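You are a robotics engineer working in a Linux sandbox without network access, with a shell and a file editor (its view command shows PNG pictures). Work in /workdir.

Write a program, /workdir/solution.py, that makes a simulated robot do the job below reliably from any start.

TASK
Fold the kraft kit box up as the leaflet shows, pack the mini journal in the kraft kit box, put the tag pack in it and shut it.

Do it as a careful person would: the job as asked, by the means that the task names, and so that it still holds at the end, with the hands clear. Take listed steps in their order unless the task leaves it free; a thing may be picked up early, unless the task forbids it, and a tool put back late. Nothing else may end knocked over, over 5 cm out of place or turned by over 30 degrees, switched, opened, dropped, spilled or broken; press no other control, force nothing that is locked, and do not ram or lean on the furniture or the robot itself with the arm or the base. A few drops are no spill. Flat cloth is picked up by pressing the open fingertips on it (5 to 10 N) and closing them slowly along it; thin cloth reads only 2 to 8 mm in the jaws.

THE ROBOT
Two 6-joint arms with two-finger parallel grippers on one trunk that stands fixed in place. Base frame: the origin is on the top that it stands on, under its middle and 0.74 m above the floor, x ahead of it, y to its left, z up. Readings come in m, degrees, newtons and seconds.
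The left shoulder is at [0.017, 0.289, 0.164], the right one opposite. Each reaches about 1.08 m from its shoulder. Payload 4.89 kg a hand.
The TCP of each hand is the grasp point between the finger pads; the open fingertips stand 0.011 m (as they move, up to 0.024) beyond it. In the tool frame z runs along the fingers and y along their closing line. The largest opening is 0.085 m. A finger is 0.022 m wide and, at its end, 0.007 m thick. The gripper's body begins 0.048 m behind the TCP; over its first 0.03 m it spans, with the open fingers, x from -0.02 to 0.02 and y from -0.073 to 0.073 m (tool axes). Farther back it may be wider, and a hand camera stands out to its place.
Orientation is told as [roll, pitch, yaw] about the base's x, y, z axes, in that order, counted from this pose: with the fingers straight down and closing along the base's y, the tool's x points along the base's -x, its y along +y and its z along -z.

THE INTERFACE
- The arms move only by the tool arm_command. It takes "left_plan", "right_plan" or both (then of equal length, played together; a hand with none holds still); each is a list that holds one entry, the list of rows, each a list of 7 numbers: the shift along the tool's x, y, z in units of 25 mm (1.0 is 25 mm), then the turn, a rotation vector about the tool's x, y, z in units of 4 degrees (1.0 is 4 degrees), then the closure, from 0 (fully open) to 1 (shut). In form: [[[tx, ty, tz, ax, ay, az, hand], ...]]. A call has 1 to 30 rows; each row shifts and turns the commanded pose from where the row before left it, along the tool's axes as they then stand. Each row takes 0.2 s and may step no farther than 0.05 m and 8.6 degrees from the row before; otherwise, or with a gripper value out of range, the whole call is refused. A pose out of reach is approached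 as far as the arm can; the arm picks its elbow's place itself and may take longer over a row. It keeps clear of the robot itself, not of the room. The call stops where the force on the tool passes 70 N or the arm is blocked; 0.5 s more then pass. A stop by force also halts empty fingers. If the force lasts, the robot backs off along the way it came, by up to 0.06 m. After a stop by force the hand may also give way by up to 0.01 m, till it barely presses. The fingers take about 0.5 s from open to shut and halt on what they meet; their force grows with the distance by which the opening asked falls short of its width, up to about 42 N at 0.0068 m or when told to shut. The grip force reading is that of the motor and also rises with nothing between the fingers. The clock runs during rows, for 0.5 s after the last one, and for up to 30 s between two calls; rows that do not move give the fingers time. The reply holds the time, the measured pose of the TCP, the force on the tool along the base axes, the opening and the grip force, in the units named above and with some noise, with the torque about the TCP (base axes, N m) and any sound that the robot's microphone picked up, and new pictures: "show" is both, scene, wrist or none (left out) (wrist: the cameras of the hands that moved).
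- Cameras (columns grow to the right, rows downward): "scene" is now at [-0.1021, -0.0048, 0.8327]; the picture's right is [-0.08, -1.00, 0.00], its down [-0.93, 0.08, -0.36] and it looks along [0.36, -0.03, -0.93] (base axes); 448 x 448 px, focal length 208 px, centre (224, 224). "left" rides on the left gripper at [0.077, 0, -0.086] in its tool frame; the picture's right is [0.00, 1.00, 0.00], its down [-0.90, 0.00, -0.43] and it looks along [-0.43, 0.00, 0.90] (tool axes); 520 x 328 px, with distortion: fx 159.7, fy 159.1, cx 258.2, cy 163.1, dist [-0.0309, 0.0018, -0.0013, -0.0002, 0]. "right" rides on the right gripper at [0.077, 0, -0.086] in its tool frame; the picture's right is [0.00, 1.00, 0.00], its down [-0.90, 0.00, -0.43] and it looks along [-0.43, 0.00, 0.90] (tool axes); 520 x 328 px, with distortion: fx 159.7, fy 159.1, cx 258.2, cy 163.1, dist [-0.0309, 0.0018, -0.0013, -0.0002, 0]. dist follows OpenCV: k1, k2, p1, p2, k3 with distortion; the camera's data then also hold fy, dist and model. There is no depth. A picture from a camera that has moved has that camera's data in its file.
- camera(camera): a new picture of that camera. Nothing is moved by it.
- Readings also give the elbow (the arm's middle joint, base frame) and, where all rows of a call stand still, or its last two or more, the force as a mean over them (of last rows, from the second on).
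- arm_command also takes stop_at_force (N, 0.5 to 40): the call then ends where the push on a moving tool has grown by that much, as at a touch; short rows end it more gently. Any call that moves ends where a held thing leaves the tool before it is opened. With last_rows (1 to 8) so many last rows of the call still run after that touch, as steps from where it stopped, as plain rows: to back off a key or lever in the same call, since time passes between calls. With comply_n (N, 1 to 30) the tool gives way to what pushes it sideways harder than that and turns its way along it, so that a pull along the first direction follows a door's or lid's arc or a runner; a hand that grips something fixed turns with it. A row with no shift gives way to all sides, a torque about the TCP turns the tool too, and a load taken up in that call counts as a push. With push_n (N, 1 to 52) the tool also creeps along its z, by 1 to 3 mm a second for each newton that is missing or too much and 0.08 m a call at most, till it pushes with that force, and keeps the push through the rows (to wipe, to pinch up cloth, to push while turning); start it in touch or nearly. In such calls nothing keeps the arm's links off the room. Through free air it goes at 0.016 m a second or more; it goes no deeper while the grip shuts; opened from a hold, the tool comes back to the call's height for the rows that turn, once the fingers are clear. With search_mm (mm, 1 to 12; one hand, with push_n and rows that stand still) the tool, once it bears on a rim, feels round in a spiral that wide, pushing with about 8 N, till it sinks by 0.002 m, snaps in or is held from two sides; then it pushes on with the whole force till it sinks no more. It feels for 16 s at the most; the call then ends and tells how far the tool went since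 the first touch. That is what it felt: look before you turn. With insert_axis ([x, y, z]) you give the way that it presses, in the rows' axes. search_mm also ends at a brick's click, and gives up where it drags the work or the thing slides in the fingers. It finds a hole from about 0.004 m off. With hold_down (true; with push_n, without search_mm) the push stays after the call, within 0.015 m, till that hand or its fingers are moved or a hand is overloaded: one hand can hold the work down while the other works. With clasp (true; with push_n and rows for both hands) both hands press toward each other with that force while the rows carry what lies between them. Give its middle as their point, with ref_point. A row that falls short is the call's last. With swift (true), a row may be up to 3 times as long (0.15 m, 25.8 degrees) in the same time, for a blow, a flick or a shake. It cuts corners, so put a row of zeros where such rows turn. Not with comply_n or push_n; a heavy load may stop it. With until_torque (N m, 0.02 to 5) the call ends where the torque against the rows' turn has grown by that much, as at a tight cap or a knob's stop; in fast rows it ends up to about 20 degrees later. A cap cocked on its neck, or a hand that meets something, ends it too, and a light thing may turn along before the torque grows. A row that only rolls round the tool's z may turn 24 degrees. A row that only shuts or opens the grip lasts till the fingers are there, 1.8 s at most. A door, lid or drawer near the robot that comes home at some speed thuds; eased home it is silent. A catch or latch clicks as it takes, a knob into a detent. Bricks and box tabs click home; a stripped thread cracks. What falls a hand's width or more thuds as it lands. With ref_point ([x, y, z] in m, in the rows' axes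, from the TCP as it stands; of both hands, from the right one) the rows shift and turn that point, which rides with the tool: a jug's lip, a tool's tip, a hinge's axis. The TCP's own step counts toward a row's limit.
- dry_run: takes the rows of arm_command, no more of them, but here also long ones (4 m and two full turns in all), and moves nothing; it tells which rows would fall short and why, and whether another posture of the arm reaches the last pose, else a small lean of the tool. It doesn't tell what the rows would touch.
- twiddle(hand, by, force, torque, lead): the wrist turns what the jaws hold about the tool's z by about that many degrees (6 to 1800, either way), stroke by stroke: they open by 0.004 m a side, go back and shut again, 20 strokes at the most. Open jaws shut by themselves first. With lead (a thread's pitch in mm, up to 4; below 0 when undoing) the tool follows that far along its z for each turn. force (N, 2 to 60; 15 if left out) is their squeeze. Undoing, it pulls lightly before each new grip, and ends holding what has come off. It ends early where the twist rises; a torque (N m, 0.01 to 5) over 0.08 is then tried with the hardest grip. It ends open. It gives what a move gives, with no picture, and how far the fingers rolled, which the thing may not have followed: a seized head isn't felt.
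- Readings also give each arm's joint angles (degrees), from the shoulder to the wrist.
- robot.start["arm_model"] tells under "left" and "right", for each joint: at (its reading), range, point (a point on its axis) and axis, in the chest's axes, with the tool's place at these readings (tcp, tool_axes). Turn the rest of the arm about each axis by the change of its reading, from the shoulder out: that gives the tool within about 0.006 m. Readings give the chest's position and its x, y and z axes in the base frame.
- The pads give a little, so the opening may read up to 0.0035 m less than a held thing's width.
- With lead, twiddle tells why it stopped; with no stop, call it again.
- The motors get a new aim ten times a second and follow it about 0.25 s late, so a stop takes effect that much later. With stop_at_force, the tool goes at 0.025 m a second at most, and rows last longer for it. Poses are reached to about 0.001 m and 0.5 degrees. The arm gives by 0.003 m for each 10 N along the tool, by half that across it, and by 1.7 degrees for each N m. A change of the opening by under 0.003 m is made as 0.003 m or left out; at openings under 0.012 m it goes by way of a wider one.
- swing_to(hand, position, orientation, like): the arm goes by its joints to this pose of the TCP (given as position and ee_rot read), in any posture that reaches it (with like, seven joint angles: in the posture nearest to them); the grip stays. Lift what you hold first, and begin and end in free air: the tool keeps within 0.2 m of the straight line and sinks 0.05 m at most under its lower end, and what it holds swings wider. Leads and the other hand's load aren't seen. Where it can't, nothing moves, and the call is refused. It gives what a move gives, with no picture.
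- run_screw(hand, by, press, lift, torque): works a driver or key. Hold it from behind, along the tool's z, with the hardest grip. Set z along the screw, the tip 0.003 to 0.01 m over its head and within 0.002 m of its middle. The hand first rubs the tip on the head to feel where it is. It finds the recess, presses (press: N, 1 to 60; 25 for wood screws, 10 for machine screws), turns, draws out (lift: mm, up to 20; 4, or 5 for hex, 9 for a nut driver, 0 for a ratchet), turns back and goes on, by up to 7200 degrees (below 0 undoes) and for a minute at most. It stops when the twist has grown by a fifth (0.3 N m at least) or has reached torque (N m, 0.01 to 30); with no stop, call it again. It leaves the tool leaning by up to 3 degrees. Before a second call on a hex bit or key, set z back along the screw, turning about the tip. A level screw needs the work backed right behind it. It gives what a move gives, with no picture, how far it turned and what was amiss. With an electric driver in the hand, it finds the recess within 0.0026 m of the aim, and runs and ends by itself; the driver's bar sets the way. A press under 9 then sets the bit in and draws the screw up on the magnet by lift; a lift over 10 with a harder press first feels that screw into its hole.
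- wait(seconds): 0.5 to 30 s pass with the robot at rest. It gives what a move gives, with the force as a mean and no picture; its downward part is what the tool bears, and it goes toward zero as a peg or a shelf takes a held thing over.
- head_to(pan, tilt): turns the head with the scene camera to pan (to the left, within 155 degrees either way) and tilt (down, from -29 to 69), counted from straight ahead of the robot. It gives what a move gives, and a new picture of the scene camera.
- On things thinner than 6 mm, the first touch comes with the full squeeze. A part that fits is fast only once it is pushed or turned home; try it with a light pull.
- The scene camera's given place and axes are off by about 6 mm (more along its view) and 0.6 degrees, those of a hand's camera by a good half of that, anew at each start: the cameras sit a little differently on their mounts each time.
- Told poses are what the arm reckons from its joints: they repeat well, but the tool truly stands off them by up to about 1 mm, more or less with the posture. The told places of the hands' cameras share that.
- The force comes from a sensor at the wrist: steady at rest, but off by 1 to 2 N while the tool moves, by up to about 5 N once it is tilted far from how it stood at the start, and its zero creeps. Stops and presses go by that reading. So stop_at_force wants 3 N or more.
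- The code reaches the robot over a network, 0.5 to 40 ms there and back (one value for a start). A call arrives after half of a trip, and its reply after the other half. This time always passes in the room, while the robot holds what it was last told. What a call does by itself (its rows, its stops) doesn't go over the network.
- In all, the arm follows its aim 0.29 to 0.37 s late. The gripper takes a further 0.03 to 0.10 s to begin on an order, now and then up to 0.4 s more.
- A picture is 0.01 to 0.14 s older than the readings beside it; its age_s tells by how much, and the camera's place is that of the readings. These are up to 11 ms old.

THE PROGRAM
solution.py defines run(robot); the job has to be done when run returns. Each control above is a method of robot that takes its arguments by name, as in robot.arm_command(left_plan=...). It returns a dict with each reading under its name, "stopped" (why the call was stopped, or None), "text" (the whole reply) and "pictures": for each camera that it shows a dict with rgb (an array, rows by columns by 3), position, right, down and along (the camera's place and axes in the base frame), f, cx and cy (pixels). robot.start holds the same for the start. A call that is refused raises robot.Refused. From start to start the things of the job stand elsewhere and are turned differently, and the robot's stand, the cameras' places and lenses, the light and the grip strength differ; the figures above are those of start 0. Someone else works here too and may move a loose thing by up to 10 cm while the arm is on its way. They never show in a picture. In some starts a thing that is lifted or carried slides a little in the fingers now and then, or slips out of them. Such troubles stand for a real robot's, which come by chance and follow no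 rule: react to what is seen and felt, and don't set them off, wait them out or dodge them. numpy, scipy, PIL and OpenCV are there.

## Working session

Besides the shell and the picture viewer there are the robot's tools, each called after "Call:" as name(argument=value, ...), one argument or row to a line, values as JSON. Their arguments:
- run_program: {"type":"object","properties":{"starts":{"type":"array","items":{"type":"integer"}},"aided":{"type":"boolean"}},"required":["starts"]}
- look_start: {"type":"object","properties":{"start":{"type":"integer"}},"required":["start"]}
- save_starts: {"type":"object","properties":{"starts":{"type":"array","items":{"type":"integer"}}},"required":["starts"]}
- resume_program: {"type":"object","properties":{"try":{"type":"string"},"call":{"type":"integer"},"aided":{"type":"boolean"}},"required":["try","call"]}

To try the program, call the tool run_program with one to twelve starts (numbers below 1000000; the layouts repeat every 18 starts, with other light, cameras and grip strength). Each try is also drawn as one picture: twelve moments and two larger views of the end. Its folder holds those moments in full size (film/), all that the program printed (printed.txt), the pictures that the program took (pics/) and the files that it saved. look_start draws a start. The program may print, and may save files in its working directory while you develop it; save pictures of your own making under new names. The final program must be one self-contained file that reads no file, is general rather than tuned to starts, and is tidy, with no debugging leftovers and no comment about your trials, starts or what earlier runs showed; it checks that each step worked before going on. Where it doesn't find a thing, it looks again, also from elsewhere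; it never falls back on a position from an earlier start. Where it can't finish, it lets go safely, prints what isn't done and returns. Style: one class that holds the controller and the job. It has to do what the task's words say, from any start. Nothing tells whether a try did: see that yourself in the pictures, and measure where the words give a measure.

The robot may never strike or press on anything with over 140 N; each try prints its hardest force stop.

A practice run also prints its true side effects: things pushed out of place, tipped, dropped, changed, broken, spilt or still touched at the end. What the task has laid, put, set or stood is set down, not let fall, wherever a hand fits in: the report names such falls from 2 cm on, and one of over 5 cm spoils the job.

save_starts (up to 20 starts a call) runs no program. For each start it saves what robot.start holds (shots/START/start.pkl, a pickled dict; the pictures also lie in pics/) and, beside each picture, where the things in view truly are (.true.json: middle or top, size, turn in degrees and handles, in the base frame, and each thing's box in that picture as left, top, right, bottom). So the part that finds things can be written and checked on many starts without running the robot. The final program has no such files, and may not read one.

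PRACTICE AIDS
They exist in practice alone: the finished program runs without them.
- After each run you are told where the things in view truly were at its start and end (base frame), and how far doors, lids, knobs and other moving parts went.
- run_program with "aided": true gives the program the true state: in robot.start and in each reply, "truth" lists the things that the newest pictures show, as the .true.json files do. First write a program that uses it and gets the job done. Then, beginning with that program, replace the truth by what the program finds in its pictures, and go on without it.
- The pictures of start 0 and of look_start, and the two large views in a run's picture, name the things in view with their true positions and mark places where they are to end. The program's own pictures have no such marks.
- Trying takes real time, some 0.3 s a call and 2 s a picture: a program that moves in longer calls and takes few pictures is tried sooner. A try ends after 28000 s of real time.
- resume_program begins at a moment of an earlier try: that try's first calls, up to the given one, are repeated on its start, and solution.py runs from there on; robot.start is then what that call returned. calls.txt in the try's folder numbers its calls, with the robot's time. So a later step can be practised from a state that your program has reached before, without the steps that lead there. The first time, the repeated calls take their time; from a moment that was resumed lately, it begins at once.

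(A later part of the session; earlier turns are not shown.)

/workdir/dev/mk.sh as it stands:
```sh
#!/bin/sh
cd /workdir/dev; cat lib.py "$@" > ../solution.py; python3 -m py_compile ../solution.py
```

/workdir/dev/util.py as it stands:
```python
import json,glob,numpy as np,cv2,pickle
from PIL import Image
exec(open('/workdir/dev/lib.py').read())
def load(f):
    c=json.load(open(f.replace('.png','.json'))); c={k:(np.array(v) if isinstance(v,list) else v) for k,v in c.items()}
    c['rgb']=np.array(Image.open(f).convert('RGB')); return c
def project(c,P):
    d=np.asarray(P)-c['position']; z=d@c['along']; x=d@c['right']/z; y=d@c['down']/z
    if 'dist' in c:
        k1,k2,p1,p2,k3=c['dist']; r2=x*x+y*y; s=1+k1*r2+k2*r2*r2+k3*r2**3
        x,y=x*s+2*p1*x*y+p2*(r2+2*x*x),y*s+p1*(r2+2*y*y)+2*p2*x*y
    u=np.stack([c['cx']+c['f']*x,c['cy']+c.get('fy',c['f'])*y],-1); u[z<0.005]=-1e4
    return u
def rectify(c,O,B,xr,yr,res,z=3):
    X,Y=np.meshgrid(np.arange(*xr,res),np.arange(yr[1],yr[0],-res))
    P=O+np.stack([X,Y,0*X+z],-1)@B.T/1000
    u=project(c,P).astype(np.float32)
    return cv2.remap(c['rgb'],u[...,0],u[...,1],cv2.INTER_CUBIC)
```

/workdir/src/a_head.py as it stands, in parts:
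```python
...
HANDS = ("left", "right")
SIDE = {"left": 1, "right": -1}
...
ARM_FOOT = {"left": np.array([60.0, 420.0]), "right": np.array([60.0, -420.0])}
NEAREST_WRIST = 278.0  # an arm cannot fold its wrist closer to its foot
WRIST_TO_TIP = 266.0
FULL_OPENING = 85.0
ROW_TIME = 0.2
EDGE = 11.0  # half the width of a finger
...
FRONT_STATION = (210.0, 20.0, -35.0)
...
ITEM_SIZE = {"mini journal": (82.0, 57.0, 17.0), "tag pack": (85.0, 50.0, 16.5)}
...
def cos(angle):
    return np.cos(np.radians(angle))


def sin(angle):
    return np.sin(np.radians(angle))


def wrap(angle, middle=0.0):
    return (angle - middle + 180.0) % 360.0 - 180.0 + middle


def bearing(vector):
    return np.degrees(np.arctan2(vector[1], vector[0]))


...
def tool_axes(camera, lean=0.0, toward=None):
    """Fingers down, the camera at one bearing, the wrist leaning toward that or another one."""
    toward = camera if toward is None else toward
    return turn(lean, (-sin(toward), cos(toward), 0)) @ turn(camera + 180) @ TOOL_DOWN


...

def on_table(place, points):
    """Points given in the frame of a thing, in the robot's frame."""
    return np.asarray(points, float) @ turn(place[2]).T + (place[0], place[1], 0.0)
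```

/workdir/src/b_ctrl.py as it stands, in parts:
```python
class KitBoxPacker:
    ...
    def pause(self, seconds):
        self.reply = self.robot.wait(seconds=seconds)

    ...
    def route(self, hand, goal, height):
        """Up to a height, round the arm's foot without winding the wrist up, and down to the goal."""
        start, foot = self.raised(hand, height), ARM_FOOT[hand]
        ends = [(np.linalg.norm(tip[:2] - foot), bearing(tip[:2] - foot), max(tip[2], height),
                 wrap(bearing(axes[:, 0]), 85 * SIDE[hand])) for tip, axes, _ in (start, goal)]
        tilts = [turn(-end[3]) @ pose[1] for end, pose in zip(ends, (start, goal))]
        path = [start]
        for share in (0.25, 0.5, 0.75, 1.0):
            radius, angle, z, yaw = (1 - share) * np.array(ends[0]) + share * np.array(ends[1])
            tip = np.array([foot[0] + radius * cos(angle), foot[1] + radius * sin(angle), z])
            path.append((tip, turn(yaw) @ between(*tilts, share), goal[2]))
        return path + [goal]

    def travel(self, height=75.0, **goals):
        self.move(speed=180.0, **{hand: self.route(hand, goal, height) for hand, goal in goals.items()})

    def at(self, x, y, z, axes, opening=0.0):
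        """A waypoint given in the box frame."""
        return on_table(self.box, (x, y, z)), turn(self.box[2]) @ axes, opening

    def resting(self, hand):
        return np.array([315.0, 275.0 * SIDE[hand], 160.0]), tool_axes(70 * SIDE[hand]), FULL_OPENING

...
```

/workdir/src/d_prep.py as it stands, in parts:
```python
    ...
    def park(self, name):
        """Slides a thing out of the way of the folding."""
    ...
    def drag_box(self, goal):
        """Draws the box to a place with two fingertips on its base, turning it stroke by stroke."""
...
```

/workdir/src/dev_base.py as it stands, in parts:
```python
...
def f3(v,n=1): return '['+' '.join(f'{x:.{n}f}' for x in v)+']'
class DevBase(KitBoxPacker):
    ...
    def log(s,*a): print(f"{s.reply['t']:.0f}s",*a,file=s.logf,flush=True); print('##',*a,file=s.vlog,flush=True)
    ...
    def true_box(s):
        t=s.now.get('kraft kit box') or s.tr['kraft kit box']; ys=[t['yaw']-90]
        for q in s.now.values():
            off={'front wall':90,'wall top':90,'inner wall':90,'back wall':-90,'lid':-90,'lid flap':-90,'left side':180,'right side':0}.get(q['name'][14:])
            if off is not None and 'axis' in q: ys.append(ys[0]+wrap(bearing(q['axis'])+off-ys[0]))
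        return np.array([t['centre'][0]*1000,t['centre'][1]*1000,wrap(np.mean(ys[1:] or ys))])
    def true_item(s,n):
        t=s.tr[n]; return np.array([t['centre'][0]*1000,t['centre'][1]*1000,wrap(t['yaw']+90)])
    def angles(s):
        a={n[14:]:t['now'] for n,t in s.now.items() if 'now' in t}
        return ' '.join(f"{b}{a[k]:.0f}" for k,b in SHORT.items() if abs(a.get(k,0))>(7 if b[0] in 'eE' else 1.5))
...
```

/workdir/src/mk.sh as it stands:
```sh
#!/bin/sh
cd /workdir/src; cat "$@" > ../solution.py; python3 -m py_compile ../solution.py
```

```bash
cd /workdir; cat dev/e15.py; echo -----; cat dev/e17.py; echo -----; cat dev/e18.py; cat dev/lg.sh; cat dev/top.py
```

```text
def flap(d):
    R=d.F([0,0,-1],[-1,0,0]); y=20
    T=lambda a,z:d.G(-236-a-11,y,z,R)
    RP=d.F([-s_(12),0,-c_(12)],[0,-1,0]); P=lambda z:d.G(-122,y-8,z,RP)
    d.move('.pin',v=0.025,left=[T(38,70),T(38,8),T(38,4),T(38,4)],right=[P(70),P(14),P(8),P(5.5)])
    d.move('pin',right=[d.cmd['right']]*10,push_n=40,hold_down=True)
    d.move('.in',left=[T(38,1),T(33,1),T(29,1),T(29,1)],v=0.002)
    d.move('.down',left=[T(29,-2)]*2,v=0.001)
    d.move('in',left=[T(26.5,-2)]*2,v=0.001)
    d.move('lift',left=[T(a,z) for a,z in ((26.5,0),(26.5,2),(26,5),(24.5,10),(23,14),(21.5,17))],v=0.003,show='wrist')
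    d.move('.off',left=[T(*p) for p in WING['off']],v=0.008,show='wrist')
    d.move('on',left=[T(*p) for p in WING['on']+[(-31,11)]*2],v=0.005,show='wrist')
    d.move('on',left=[T(*p) for p in [(-33,7)]*2],v=0.002,show='wrist')
    d.move('on',left=[T(*p) for p in [(-34,3)]*2],v=0.002,show='wrist')
    d.robot.wait(seconds=5)
    d.move('.off',left=[T(*p) for p in [(-30,12),(-24,19),(-14,24),(0,26),(15,26),(20,70)]],v=0.008,show='wrist')
    d.move('.rel',right=[d.up('right',70)]); d.rebox()
def raise_lid(d):
    R=d.F([0,0,-1],[-1,0,0]); y=30
    T=lambda a,z:d.G(-69-a-11,y,z,R); A=lambda t,r=165.5,dz=0:T(r*c_(t),r*s_(t)-dz)
    G=lambda z,w:d.G(65.5,-40,z,RV(d,'right'),w)
    def W(t,w,back=0,lean=0):
        r,h=130,12+back
        return d.G(-69-r*c_(t)+h*s_(t),80,1.5+r*s_(t)+h*c_(t),d.F([-s_(t+lean),0,-c_(t+lean)],[-c_(t+lean),0,s_(t+lean)]),w)
    d.move('.grip',right=[G(70,40),G(70,40),G(70,40),G(16,40),G(16,20),G(16,0),G(16,0),G(16,0)],
       left=[W(0,36,60)]*3+[W(0,36),W(0,20),W(0,0),W(0,0),W(0,0)],v=0.02)
    d.move('arc',left=[W(t,0) for t in (10,20,30,40,50,58,58)],v=0.015,w=5,show='wrist')
    d.robot.wait(seconds=3)
    d.move('.back',left=[W(t,0) for t in (50,40,30,25)],v=0.015,w=5,show='wrist')
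    d.move('.off',left=[W(25,36)]*3+[W(25,36,60)],v=0.02,show='wrist')
    d.move('.in',left=[T(190,130),T(190,20)],v=0.025,show='wrist')
    d.move('push',left=[T(150,28),T(140,45),T(120,75)]+[A(t,167,20) for t in (54,65,80,90,93)],v=0.015,show='wrist')
    d.robot.wait(seconds=5)
    d.move('.off',left=[A(t,167,20) for t in (80,65,50)]+[T(140,115),T(140,190)],v=0.025,show='wrist')
    d.O=np.array([.285,-.02,0])
    d.move('slide',right=[G(16,0),G(16,0)],v=0.012,w=4)
    d.move('.rel',right=[G(16,40)]*3)
    d.move('.rel',right=[G(70,40)],show='wrist'); d.rebox()
def shut(d):
    R=d.F([0,0,-1],[-1,0,0]); y=30
    T=lambda a,z:d.G(-69-a-11,y,z,R); A=lambda t,r=165.5,dz=0:T(r*c_(t),r*s_(t)-dz)
    Lp=lambda l,r=108,b=0:T(b-r*s_(l)+1.5*c_(l),40.5+r*c_(l)+1.5*s_(l))
    H=lambda z,yy=-88:d.G(20,yy,z,RV(d,'right',20))
    d.move('.hold',right=[H(75),H(75),H(75),H(46)],left=[T(140,190),T(140,115),T(125,105),T(125,105)],v=0.02)
    d.move('hold',right=[H(35),H(35),H(35)],v=0.002,show='wrist')
    d.move('shut',left=[A(t,167,20) for t in (54,65,80,90,97)]+[Lp(l) for l in (20,28,35)],v=0.02,show='wrist')
    d.move('shut',left=[Lp(l) for l in (45,55,60,60)],v=0.012,show='wrist')
    d.move('rel',right=[H(44),H(44),H(46,-104),H(90,-108)],v=0.01,show='wrist')
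    for ls in ((66,72),(76,),(80,),(84,),(87,),(90,),(92,)):
        d.move('shut',left=[Lp(l) for l in ls+ls[-1:]],v=0.006,show='wrist')
        if d.r['left_wrist_force'][2]>20: break
    d.move('rel',left=[d.up('left',10)],v=0.002,show='wrist')
    d.move('rel',left=[d.up('left',20)],v=0.005,show='wrist')
    d.move('rel',left=[d.up('left',70)],v=0.01,show='wrist')
    d.robot.wait(seconds=10); d.angles(d.robot.camera(camera='left'))
def run(robot):
    d=Dev(robot); d.angles(robot.camera(camera='right')); d.rebox()
    raise_lid(d); shut(d)
-----
def flap(d):
    R=d.F([0,0,-1],[-1,0,0]); y=20
    T=lambda a,z:d.G(-236-a-11,y,z,R)
    d.move('on',left=[T(*p) for p in [(29,2),(25,10),(19,19),(10,20),(0,20),(-4,20),(-4,20)]],v=0.005,show='wrist')
    d.robot.wait(seconds=3)
    d.move('.off',left=[T(*p) for p in [(10,20),(30,20),(32,70)]],v=0.012,show='wrist')
    d.move('.rel',right=[d.up('right',70)]); d.cmd['right']=d.meas('right'); d.rebox()
def raise_lid(d):
    R=d.F([0,0,-1],[-1,0,0]); y=30
    T=lambda a,z:d.G(-69-a-11,y,z,R); A=lambda t,r=165.5,dz=0:T(r*c_(t),r*s_(t)-dz)
    G=lambda z,w:d.G(65.5,-40,z,RV(d,'right'),w)
    def W(t,w,back=0,lean=0):
        r,h=130,12+back
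        return d.G(-69-r*c_(t)+h*s_(t),80,1.5+r*s_(t)+h*c_(t),d.F([-s_(t+lean),0,-c_(t+lean)],[-c_(t+lean),0,s_(t+lean)]),w)
    d.move('.grip',right=[G(70,40),G(70,40),G(70,40),G(16,40),G(16,20),G(16,0),G(16,0),G(16,0)],
       left=[W(0,36,60)]*3+[W(0,36),W(0,20),W(0,0),W(0,0),W(0,0)],v=0.02)
    d.move('arc',left=[W(t,0) for t in (10,20,30,40,50,58,58)],v=0.015,w=5,show='wrist')
    d.robot.wait(seconds=3)
    d.move('.back',left=[W(t,0) for t in (50,40,30,25)],v=0.015,w=5,show='wrist')
    d.move('.off',left=[W(25,36)]*3+[W(25,36,60)],v=0.02,show='wrist')
    d.move('.in',left=[T(205,130),T(205,20)],v=0.025,show='wrist')
    d.move('push',left=[T(150,28),T(140,45),T(120,75)]+[A(t,167,20) for t in (54,65,80,90,93)],v=0.015,show='wrist')
    d.robot.wait(seconds=5)
    d.move('.off',left=[A(t,167,20) for t in (80,65,50)]+[T(150,115),T(150,200)],v=0.025,show='wrist')
    d.O=np.array([.285,-.02,0])
    d.move('slide',right=[G(16,0),G(16,0)],v=0.012,w=4)
    d.move('.rel',right=[G(16,40)]*3)
    d.move('.rel',right=[G(70,40)],show='wrist'); d.rebox()
def shut(d):
    y=0
    def O(x,z,w,t=0):
        R=d.F([-s_(t),0,-c_(t)],[0,-1,0]); return d.G(x+w/2*c_(t),y,z-w/2*s_(t),R,w)
    def O2(ax,az,bx,bz): return O(ax,az,np.hypot(bx-ax,bz-az),np.degrees(np.arctan2(az-bz,bx-ax)))
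    A=lambda t:(-69-167*c_(t),167*s_(t)-20)
    Lp=lambda l,r=108:(-69+r*s_(l)-1.5*c_(l),40.5+r*c_(l)+1.5*s_(l))
    H=lambda z,yy=88:d.G(20,yy,z,RV(d,'left',20))
    d.move('.go',right=[d.up('right',160)],left=[d.G(-100,170,200,RV(d,'left'))])
    d.move('.go',right=[O(-100,210,80)],left=[H(120,130)])
    d.move('.hold',left=[H(75),H(75),H(75),H(46)],right=[O(-205,200,80),O(-205,200,80),O(-205,115,80),O(-195,105,80)],v=0.02)
    d.move('hold',left=[H(35),H(35),H(35)],v=0.002,show='wrist')
    d.move('shut',right=[O(*A(t),80) for t in (54,65,80,90,97)]+[O(*Lp(l),80) for l in (20,28,35)],v=0.02,show='wrist')
    d.move('shut',right=[O(*Lp(l),80) for l in (45,55,62,62)],v=0.012,show='wrist')
    K=lambda x,z,yy=y:d.G(x-11,yy,z,d.F([0,0,-1],[0,-1,0]))
    K=lambda x,z,yy=y:d.G(x-8,yy,z,d.F([s_(8),0,-c_(8)],[0,1,0]))
    d.move('rel',left=[H(44),H(44),H(46,104),H(70,110),K(-90,70,110),K(-90,70),K(-90,26)],v=0.02,show='wrist')
    d.move('back',left=[K(-66,26)]*2,v=0.004,show='wrist')
    for l,bx,bz in ((63,92,72),(66,72,70),(69,60,66),(71,57,62),(75,58,54),(78,58.5,49)):
        d.move('tuck',right=[O2(*Lp(l,102),bx,bz)]*2,v=0.005,w=3,show='wrist')
    d.move('open',right=[O(*Lp(79,102),55)]*3,v=0.005,w=3,show='wrist')
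    for l in (84,89,92,94):
        d.move('down',right=[O(*Lp(l,102),55)]*2,v=0.004,show='wrist')
        if d.r['right_wrist_force'][2]>12: break
    d.robot.wait(seconds=5)
    d.move('rel',right=[d.up('right',10)],v=0.002,show='wrist')
    d.move('rel',right=[d.up('right',20)],v=0.005,show='wrist')
    d.move('rel',left=[K(-90,26),K(-90,120)],v=0.005,show='wrist')
    d.move('rel',right=[d.up('right',100)],v=0.01,show='wrist')
    d.robot.wait(seconds=15); d.angles(d.robot.camera(camera='right'))
def run(robot):
    d=Dev(robot); d.angles(robot.camera(camera='right')); d.rebox()
    flap(d); raise_lid(d); shut(d)
-----
def shut(d):
    y=0; HZ=41.5
    def Q(x,z,t=0):
        "rear tip edge at (x,z), wrist leaning forward by t"
        return d.G(x+11*c_(t),y,z-11*s_(t),d.F([-s_(t),0,-c_(t)],[1,0,0]))
    def C(l,p,t=0,dx=0,dd=11): return Q(-69+128*s_(l)+dd*s_(l+p)-1.5*c_(l+p)+dx,HZ+128*c_(l)+dd*c_(l+p)+1.5*s_(l+p),t)
    A=lambda t:Q(-69-167*c_(t)-22,167*s_(t)-20)
    H=lambda t,w:d.G(65.5,48+t*s_(40),27+t*c_(40),RV(d,'left',40),w)
    K=lambda x,z,yy=y:d.G(x-11,yy,z,d.F([0,0,-1],[-1,0,0]))
    d.grip['left']=1
    d.move('over',right=[Q(17,137),C(42.5,60),C(42.5,60)],v=0.008,show='wrist')
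    d.move('rel',left=[H(0,30)]*3,show='wrist')
    d.move('rel',left=[H(0,30),H(90,30),K(-40,70,150),K(-90,70,130),K(-90,70),K(-90,15)],v=0.025,show='wrist')
    d.move('back',left=[K(-69.5,15)]*2,v=0.004,show='wrist')
    for l,p,dx in ((50,70,0),(58,80,-1),(64,92,-2),(70,104,-3),(74,106,-3),(78,104,-3),(81,102,-2.5)):
        d.move('tuck',right=[C(l,p,5,dx)]*2,v=0.005,w=3,show='wrist')
    d.move('tuck',right=[Q(56,46.5,5)]*2,v=0.004,w=3,show='wrist')
    d.move('off',right=[Q(60,47,5)]*2,v=0.002,w=3,show='wrist')
    d.move('off',right=[Q(66,48,5)]*2,v=0.002,w=3,show='wrist')
    d.move('off',right=[Q(68,85,5),Q(25,85,0)],v=0.015,show='wrist')
    if d.ang['lid']<70: return
    for z in (55,47,42,38,35):
        d.move('down',right=[Q(25,z)]*2,v=0.004,show='wrist')
        if d.r['right_wrist_force'][2]>12: break
    d.robot.wait(seconds=5)
    d.move('rel',right=[d.up('right',10)],v=0.002,show='wrist')
    d.move('rel',right=[d.up('right',20)],v=0.005,show='wrist')
    d.move('rel',left=[K(-90,26),K(-90,120)],v=0.005,show='wrist')
    d.move('rel',right=[d.up('right',130)],v=0.01,show='wrist')
    d.robot.wait(seconds=15); d.angles(d.robot.camera(camera='right'))
def run(robot):
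    d=Dev(robot); d.angles(robot.camera(camera='right')); d.rebox()
    shut(d)
#!/bin/sh
cat /workdir/runs/$1_*/log.txt | sed 's/S+=8. S-=8. //; s/F=[89]. T=8. I=9. //; s/T=8. I=9. //; s/[eE][+-]=[89]. //g; s/W+=9. W-=9. //' | awk '/^    /{printf " ->%s\n",$0; next} {printf "\n%s",$0}' | grep -v '^$' | tr -s ' '
exec(open('/workdir/dev/util.py').read())
import sys
ims=[]
for s in range(18):
    c=load(glob.glob(f'shots/{s}/pics/*scene.png')[0])
    X,Y=np.meshgrid(np.arange(.55,-.25,-.004),np.arange(.6,-.6,-.004),indexing='ij')
    u=project(c,np.stack([X,Y,0*X],-1)).astype(np.float32)
    im=cv2.remap(c['rgb'],u[...,0],u[...,1],cv2.INTER_CUBIC)
    for x in (0,.2,.4):
        for y in (-.4,-.2,0,.2,.4): cv2.circle(im,(int((.6-y)/.004),int((.55-x)/.004)),1,(255,0,0),-1)
    cv2.putText(im,str(s),(4,16),0,.6,(255,255,0),2); ims.append(im)
ims+=[ims[0]*0]*2
Image.fromarray(np.vstack([np.hstack(ims[i:i+5]) for i in range(0,20,5)])).save('z.png')
```

```bash
cd /workdir; ls start0/pics shots/0 shots/0/pics runs/032_start7 runs/032_start7/film | head -60; python3 dev/top.py
```

```text
runs/032_start7:
calls.txt
film
film.png
log.txt
pics
printed.txt
solution.py
truths.pkl

runs/032_start7/film:
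00_281s.png
01_281s.png
02_297s.png
03_297s.png
04_314s.png
05_314s.png
06_332s.png
07_332s.png
08_350s.png
09_350s.png
10_366s.png
11_366s.png

shots/0:
pics
start.pkl

shots/0/pics:
000_left.json
000_left.png
000_left.true.json
000_right.json
000_right.png
000_right.true.json
000_scene.json
000_scene.png
000_scene.true.json

start0/pics:
000_left.json
000_left.png
000_right.json
000_right.png
000_scene.json
000_scene.png
```

View /workdir/z.png

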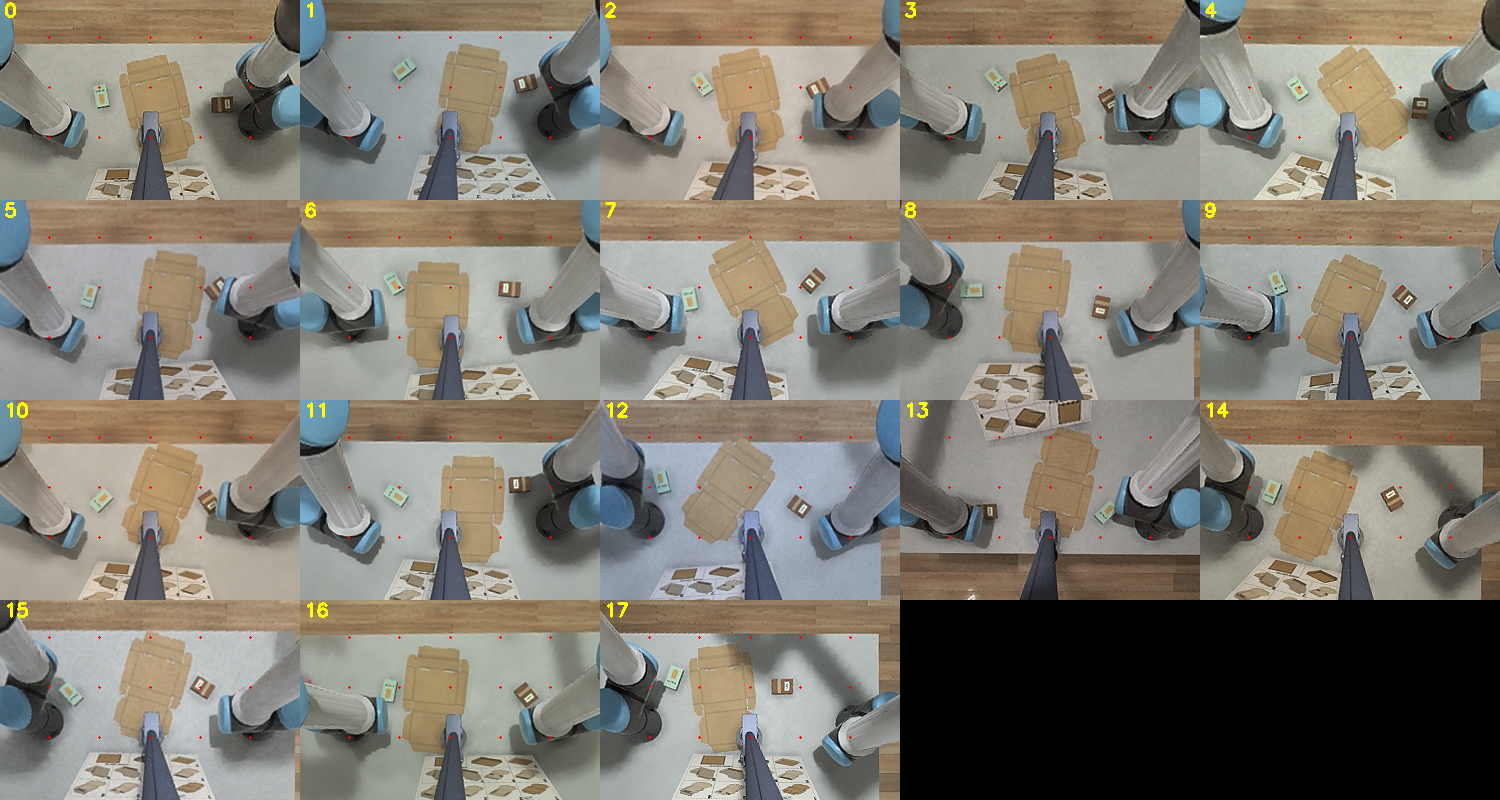

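View /workdir/runs/032_start7/film.png

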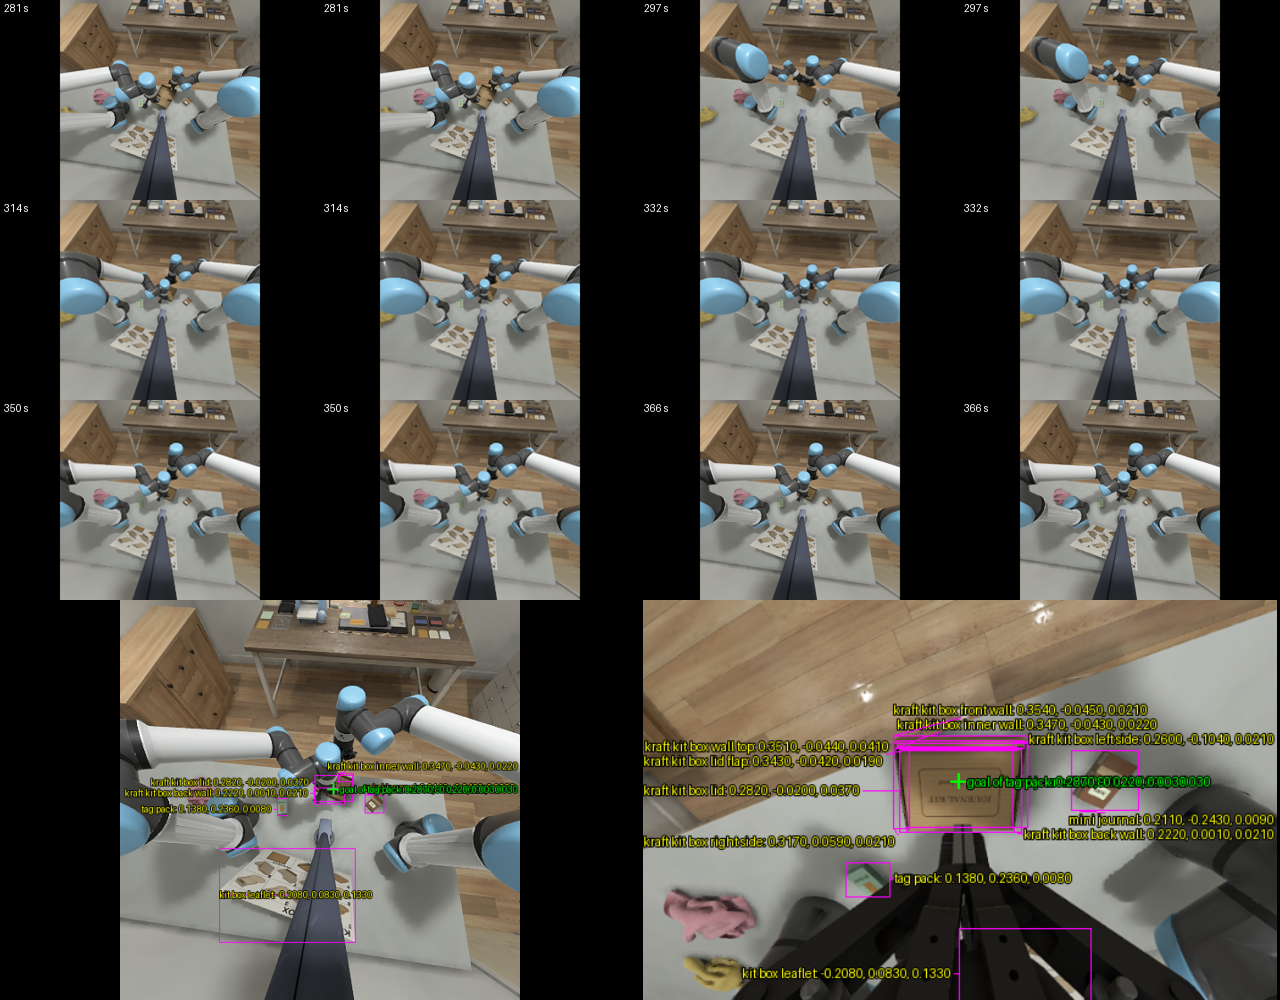

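```bash
cd /workdir; ls pics runs/002_start1/pics runs/003_start13/pics runs/004_start0/pics | head -80; cat shots/13/pics/000_scene.true.json | head -c 3500
```

```text
pics:

runs/002_start1/pics:
000_left.json
000_left.png
000_right.json
000_right.png
000_scene.json
000_scene.png

runs/003_start13/pics:
000_left.json
000_left.png
000_right.json
000_right.png
000_scene.json
000_scene.png
003_left.json
003_left.png
005_left.json
005_left.png
008_left.json
008_left.png
010_left.json
010_left.png
012_left.json
012_left.png
013_scene.json
013_scene.png
016_left.json
016_left.png

runs/004_start0/pics:
000_left.json
000_left.png
000_right.json
000_right.png
000_scene.json
000_scene.png
003_left.json
003_left.png
006_left.json
006_left.png
008_left.json
008_left.png
010_left.json
010_left.png
013_left.json
013_left.png
015_left.json
015_left.png
018_left.json
018_left.png
045_scene.json
045_scene.png
{"time_s": 0.0, "things": [{"name": "kraft kit box", "centre": [0.16, -0.04, 0.002], "size": [0.173, 0.138, 0.003], "yaw": -103.0, "tilt": 0, "foot_top_z": [0.0, 0.003], "box": [199, 238, 242, 271]}, {"name": "mini journal", "centre": [0.092, 0.245, 0.009], "size": [0.057, 0.082, 0.017], "yaw": -176.0, "tilt": 0, "foot_top_z": [0.0, 0.017], "box": [145, 269, 166, 286]}, {"name": "kraft kit box inside", "top": [0.162, -0.04, 0.003], "size": [0.146, 0.101], "yaw": -103.0}, {"name": "tag pack", "centre": [0.095, -0.228, 0.008], "size": [0.05, 0.085, 0.016], "yaw": -135.0, "tilt": 0, "foot_top_z": [0.0, 0.017], "box": [256, 251, 274, 274]}, {"name": "kit box leaflet", "centre": [0.511, 0.061, 0.133], "size": [0.42, 0.193, 0.265], "yaw": -78.0, "tilt": 0, "foot_top_z": [0.0, 0.265], "box": [128, 132, 237, 219]}, {"name": "kraft kit box left lid wing", "centre": [0.352, 0.013, 0.002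], "handles": [[0.363, 0.019, 0.002]], "moves": "turns", "axis": [0.97, -0.23, 0.0], "pivot": [0.347, 0.0, 0.002], "now": 0.0, "shut_open": [90.0, 0.0], "box": [201, 208, 209, 229]}, {"name": "kraft kit box left back ear", "centre": [0.27, 0.042, 0.002], "handles": [[0.284, 0.031, 0.002]], "moves": "turns", "axis": [-0.23, -0.97, 0.0], "pivot": [0.249, 0.049, 0.002], "now": 0.0, "shut_open": [90.0, 0.0], "box": [196, 229, 204, 238]}, {"name": "kraft kit box lid flap", "centre": [0.404, -0.099, 0.002], "handles": [[0.412, -0.1, 0.002]], "moves": "turns", "axis": [-0.23, -0.97, 0.0], "pivot": [0.389, -0.095, 0.002], "now": 0.0, "shut_open": [90.0, 0.0], "box": [211, 202, 241, 209]}]}
```

```bash
cd /workdir; python3 - <<'E'
from PIL import Image
import glob
fs=sorted(glob.glob('runs/003_start13/pics/0[01]*left.png'))[1:7]
ims=[Image.open(f) for f in fs]
W=Image.new('RGB',(1560,656))
for i,im in enumerate(ims): W.paste(im,((i%3)*520,(i//3)*328))
W.save('z.png')
E
```

```text
(no output)
```

View /workdir/z.png

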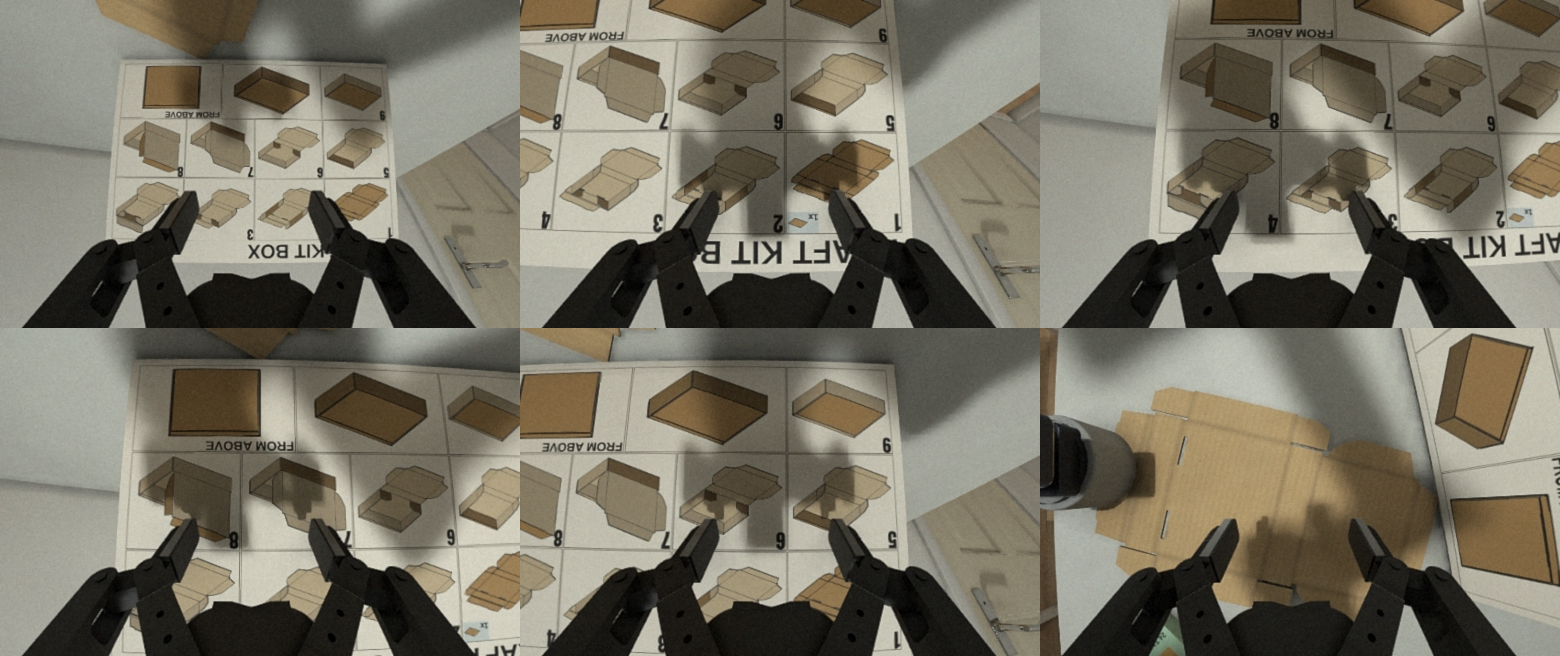

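```bash
cd /workdir; python3 - <<'E'
from PIL import Image
import glob
fs=sorted(glob.glob('runs/003_start13/pics/0[01]*left.png'))[1:7]
a=Image.open(fs[1]).rotate(180).crop((120,70,520,328)).resize((800,516),Image.LANCZOS)
b=Image.open(fs[2]).rotate(180).crop((0,70,400,328)).resize((800,516),Image.LANCZOS)
c=Image.open(fs[3]).rotate(180).crop((0,60,400,318)).resize((800,516),Image.LANCZOS)
d=Image.open(fs[4]).rotate(180).crop((120,60,520,318)).resize((800,516),Image.LANCZOS)
W=Image.new('RGB',(1600,1032))
for i,im in enumerate((a,b,d,c)): W.paste(im,((i%2)*800,(i//2)*516))
W.save('z.png')
E
```

```text
(no output)
```

View /workdir/z.png

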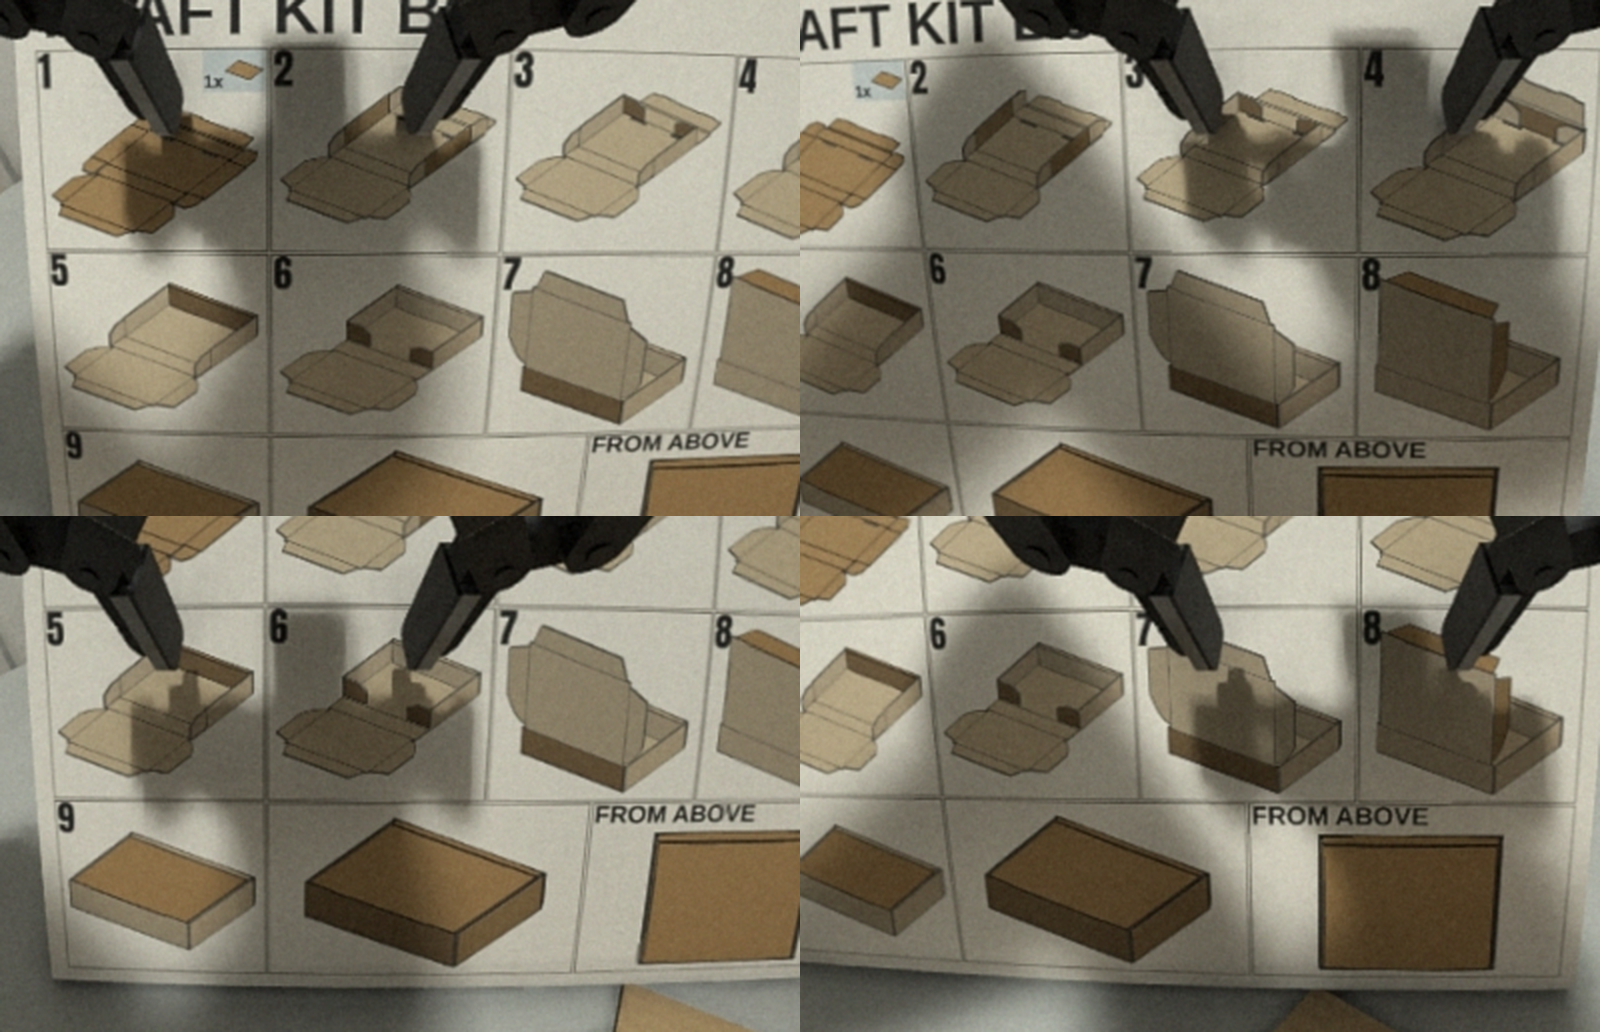

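```bash
cd /workdir; python3 - <<'E'
import re
s=open('src/a_head.py').read()
s=s.replace('''WRIST_TO_TIP = 266.0
''','''WRIST_TO_TIP = 266.0
WRIST_OFFSET = 134.0  # from the plane in which an arm bends
''')
s=s.replace('''def on_table(place''','''def wrist_roll_middle(hand, tip, axes):
    """The camera's bearing at which the last joint stands in the middle of its range."""
    out = (tip - axes[:, 2] * WRIST_TO_TIP)[:2] - ARM_FOOT[hand]
    return bearing(out) + SIDE[hand] * (180 + np.degrees(np.arcsin(min(1.0, WRIST_OFFSET / np.linalg.norm(out)))))


def on_table(place''')
open('src/a_head.py','w').write(s)
s=open('src/b_ctrl.py').read()
s=s.replace("wrap(bearing(axes[:, 0]), 85 * SIDE[hand])) for tip, axes, _ in (start, goal)]","wrap(bearing(axes[:, 0]), wrist_roll_middle(hand, tip, axes))) for tip, axes, _ in (start, goal)]")
open('src/b_ctrl.py','w').write(s)
E
cat > src/fake.py <<'E'
"""offline kinematic stand-in: joint limits and rough clearances"""
import sys,pickle,numpy as np
from scipy.spatial.transform import Rotation as Rot
R0=np.diag([-1.,1,-1]); Z=np.array([0,0,1.])
def unit(v): return v/np.linalg.norm(v)
def arm(h,p,R):
    M=np.diag([1,1 if h=='left' else -1,1.]); p=M@p; z=M@R[:,2]; x=M@R[:,0]
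    W=p-0.242*z; b=np.array([.06,.42,.164]); dv=W-b; rr=np.hypot(*dv[:2])
    ph=np.arctan2(dv[1],dv[0])+np.arcsin(min(1,.134/rr)); er=np.array([np.cos(ph),np.sin(ph),0]); el=np.cross(Z,er)
    a6=unit(np.cross(z,el)); w1=W-.1*a6-b; r,hz=w1@er,w1[2]
    c=np.clip((r*r+hz*hz-.425**2-.392**2)/(2*.425*.392),-1,1)
    q4=np.arccos(c); q2=np.arctan2(r,hz)-np.arctan2(.392*np.sin(q4),.425+.392*c)
    q5=(np.degrees(q2+q4+np.arctan2(a6[2],a6@er))+66)%360-66
    q6=np.degrees(np.arctan2(np.cross(-el,z)@a6,-el@z))
    q7=np.degrees(np.arctan2(np.cross(-a6,x)@-z,-a6@x))
    W1=W-.1*a6; E=b+.425*(np.sin(q2)*er+np.cos(q2)*Z); F=b+r*er+hz*Z
    caps={'fing':(p+.02*z,p-.03*z,.015),'body':(p-.07*z,p-.14*z,.042),'cam':(p+.07*x-.086*z,p+.07*x-.11*z,.025),'w3':(p-.16*z,W-.02*z,.045),'w2':(W,W1,.045),'w1':(W1-.02*el,F,.048),'fore':(F,E,.045)}
    return np.array([-np.degrees(ph),np.degrees(q2),np.degrees(q4),q5,q6,q7]),rr,{k:(M@a,M@c_,r_) for k,(a,c_,r_) in caps.items()}
T=np.linspace(0,1,9)[:,None]
def gap(a,b):
    A=a[0]+T*(a[1]-a[0]); d=b[1]-b[0]; t=np.clip((A-b[0])@d/(d@d),0,1)[:,None]
    return np.linalg.norm(A-b[0]-t*d,axis=1).min()-a[2]-b[2]
MAST=(np.array([0,0,0.]),np.array([-.02,0,.8]),.04)
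class Fake:
    class Refused(Exception): pass
    def __init__(s,start,verbose=False):
        s.start=pickle.load(open(f'/workdir/shots/{start}/start.pkl','rb')); s.r=dict(s.start); s.r['text']=''; s.r['stopped']=None; s.verbose=verbose
        s.pose={h:(np.array(s.r[h+'_position']),Rot.from_euler('xyz',s.r[h+'_ee_rot'],degrees=True).as_matrix()@R0) for h in('left','right')}
        s.q={h:arm(h,*s.pose[h])[0] for h in s.pose}; s.worst={}
    def who(s):
        f=sys._getframe(2); n=[]
        while f: 
            if f.f_code.co_name not in('move','travel','grip','both','run','<module>','arm_command','<lambda>','attempt'): n.append(f.f_code.co_name)
            f=f.f_back
        return '.'.join(n[:2][::-1])
    def note(s,k,v,info=''):
        w=s.worst.setdefault(s.name,{})
        if k not in w or v<w[k][0]: w[k]=(v,info)
    def arm_command(s,left_plan=None,right_plan=None,**kw):
        plans={h:p[0] for h,p in(('left',left_plan),('right',right_plan)) if p}; s.name=s.who()
        assert len({len(p) for p in plans.values()})==1
        for i in range(len(next(iter(plans.values())))):
            for h,p in plans.items():
                row=np.array(p[i]); assert np.linalg.norm(row[:3])<=2.0 and np.linalg.norm(row[3:6])<=2.15,(s.name,row)
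                P,R=s.pose[h]; s.pose[h]=(P+R@row[:3]*.025,R@Rot.from_rotvec(np.radians(4*row[3:6])).as_matrix()); s.r[h+'_width']=.085*(1-row[6])
            A={h:arm(h,*s.pose[h]) for h in s.pose}
            for h in plans:
                q,rr,caps=A[h]; s.note('roll',175-abs(q[5]) if abs(q[5]-s.q[h][5])<90 else -99,h[0]); s.q[h]=q
                s.note('foot',rr*1000-262,h[0]); s.note('elbow',164-q[2],h[0]); s.note('q6',min(q[4],170-q[4]),h[0])
                for k,c in caps.items(): s.note('mast',gap(c,MAST)*1000,h[0]+k)
            for k,c in A['left'][2].items():
                for k2,c2 in A['right'][2].items():
                    if np.linalg.norm(c[0]-c2[0])<.5: s.note('arms',gap(c,c2)*1000,k+'/'+k2)
            s.r['t']+=.2
        s.r['t']+=.5
        for h in plans: s.r[h+'_position']=s.pose[h][0].tolist(); s.r[h+'_ee_rot']=Rot.from_matrix(s.pose[h][1]@R0.T).as_euler('xyz',degrees=True).tolist()
        return dict(s.r)
    def wait(s,seconds): s.r['t']+=seconds; return dict(s.r)
    def camera(s,camera): return dict(s.r)
    def report(s,lim=dict(roll=12,foot=8,elbow=3,mast=25,arms=15,q6=15)):
        for n,w in s.worst.items():
            b=[f'{k}={v:.0f}({i})' for k,(v,i) in w.items() if v<lim[k]]
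            if b: print('  ',n,*b)
        print('  t=%.0f'%s.r['t'])
E
cat > src/t1.py <<'E'
class Dev(DevBase):
    def find_item(s,name,expected=None):
        hand='left' if expected[1]>0 else 'right'
        s.travel(**{hand:s.resting(hand)}); s.snap(hand,'item'); s.items[name]=s.true_item(name); s.log(name,f3(s.items[name],0),'wanted',f3(expected,0))
    def survey(s):
        s.travel(height=330,**{h:(np.array([240.,150*SIDE[h],280]),tool_axes(180),85.) for h in HANDS}); s.pause(.5)
        for h in HANDS: s.snap(h,'survey')
        s.snap('scene','survey')
        s.box=s.true_box(); s.log('box',f3(s.box))
        s.items={n:s.true_item(n) for n in ITEM_SIZE}
    def calib(s):
        for h in HANDS:
            for cam,x,y,z in ((90,-30,0,200),(90,60,10,110),(180,0,0,150),(25 if h=='left' else 0,10,0,150)):
                c=cam*SIDE[h]; s.travel(height=120,**{h:s.at(x-45*cos(c),y*SIDE[h]-45*sin(c),z,tool_axes(c),85.)})
                s.pause(0.5); s.snap(h,'calib')
            s.travel(**{h:s.resting(h)})
    def job(s):
        s.survey()
        s.travel(**{h:s.resting(h) for h in HANDS})
        for h in HANDS: s.snap(h,'rest')
        for n in ITEM_SIZE: s.park(n)
        s.drag_box(FRONT_STATION)
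        s.travel(**{h:s.resting(h) for h in HANDS})
        s.calib()
        s.log('box',f3(s.true_box()),s.angles())
def run(robot):
    s=Dev(robot); s.shots.append(dict(tag='start',cam='scene',pic=robot.start['pictures']['scene'],truth=robot.start['truth'],box=None,folds={}))
    try: s.job()
    except RuntimeError as e: s.log('FAIL',e)
E
cat > src/f1.py <<'E'
import os,json; os.chdir('/tmp'); import sys; sys.path[:0]=['/workdir','/workdir/src']
import fake, solution as S, numpy as np
class D(S.Dev):
    def snap(s,*a): pass
    def find_item(s,name,expected=None): s.items[name][:2]=expected; h='left' if expected[1]>0 else 'right'; s.travel(**{h:s.resting(h)})
for k in map(int,sys.argv[1:]):
    r=fake.Fake(k); r.start['truth']=sum([json.load(open(f'/workdir/shots/{k}/pics/000_{c}.true.json'))['things'] for c in('left','right','scene')],[])
    d=D(r); print(k)
    try: d.job()
    except KeyError as e: print(e)
    r.report()
E
cd src; sh mk.sh a_head.py b_ctrl.py d_prep.py dev_base.py t1.py; time python3 f1.py $(seq 0 17)
```

```text
0
  t=100
1
  t=89
2
  t=94
3
  t=95
4
  t=101
5
  t=91
6
  t=89
7
  t=95
8
  t=92
9
  t=86
10
  t=94
11
   drag_box.slide mast=7(lw1)
  t=94
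12
  t=93
13
  t=126
14
  t=94
15
  t=90
16
  t=88
17
  t=91
real	0m8.223s
user	0m8.173s
sys	0m0.103s
```

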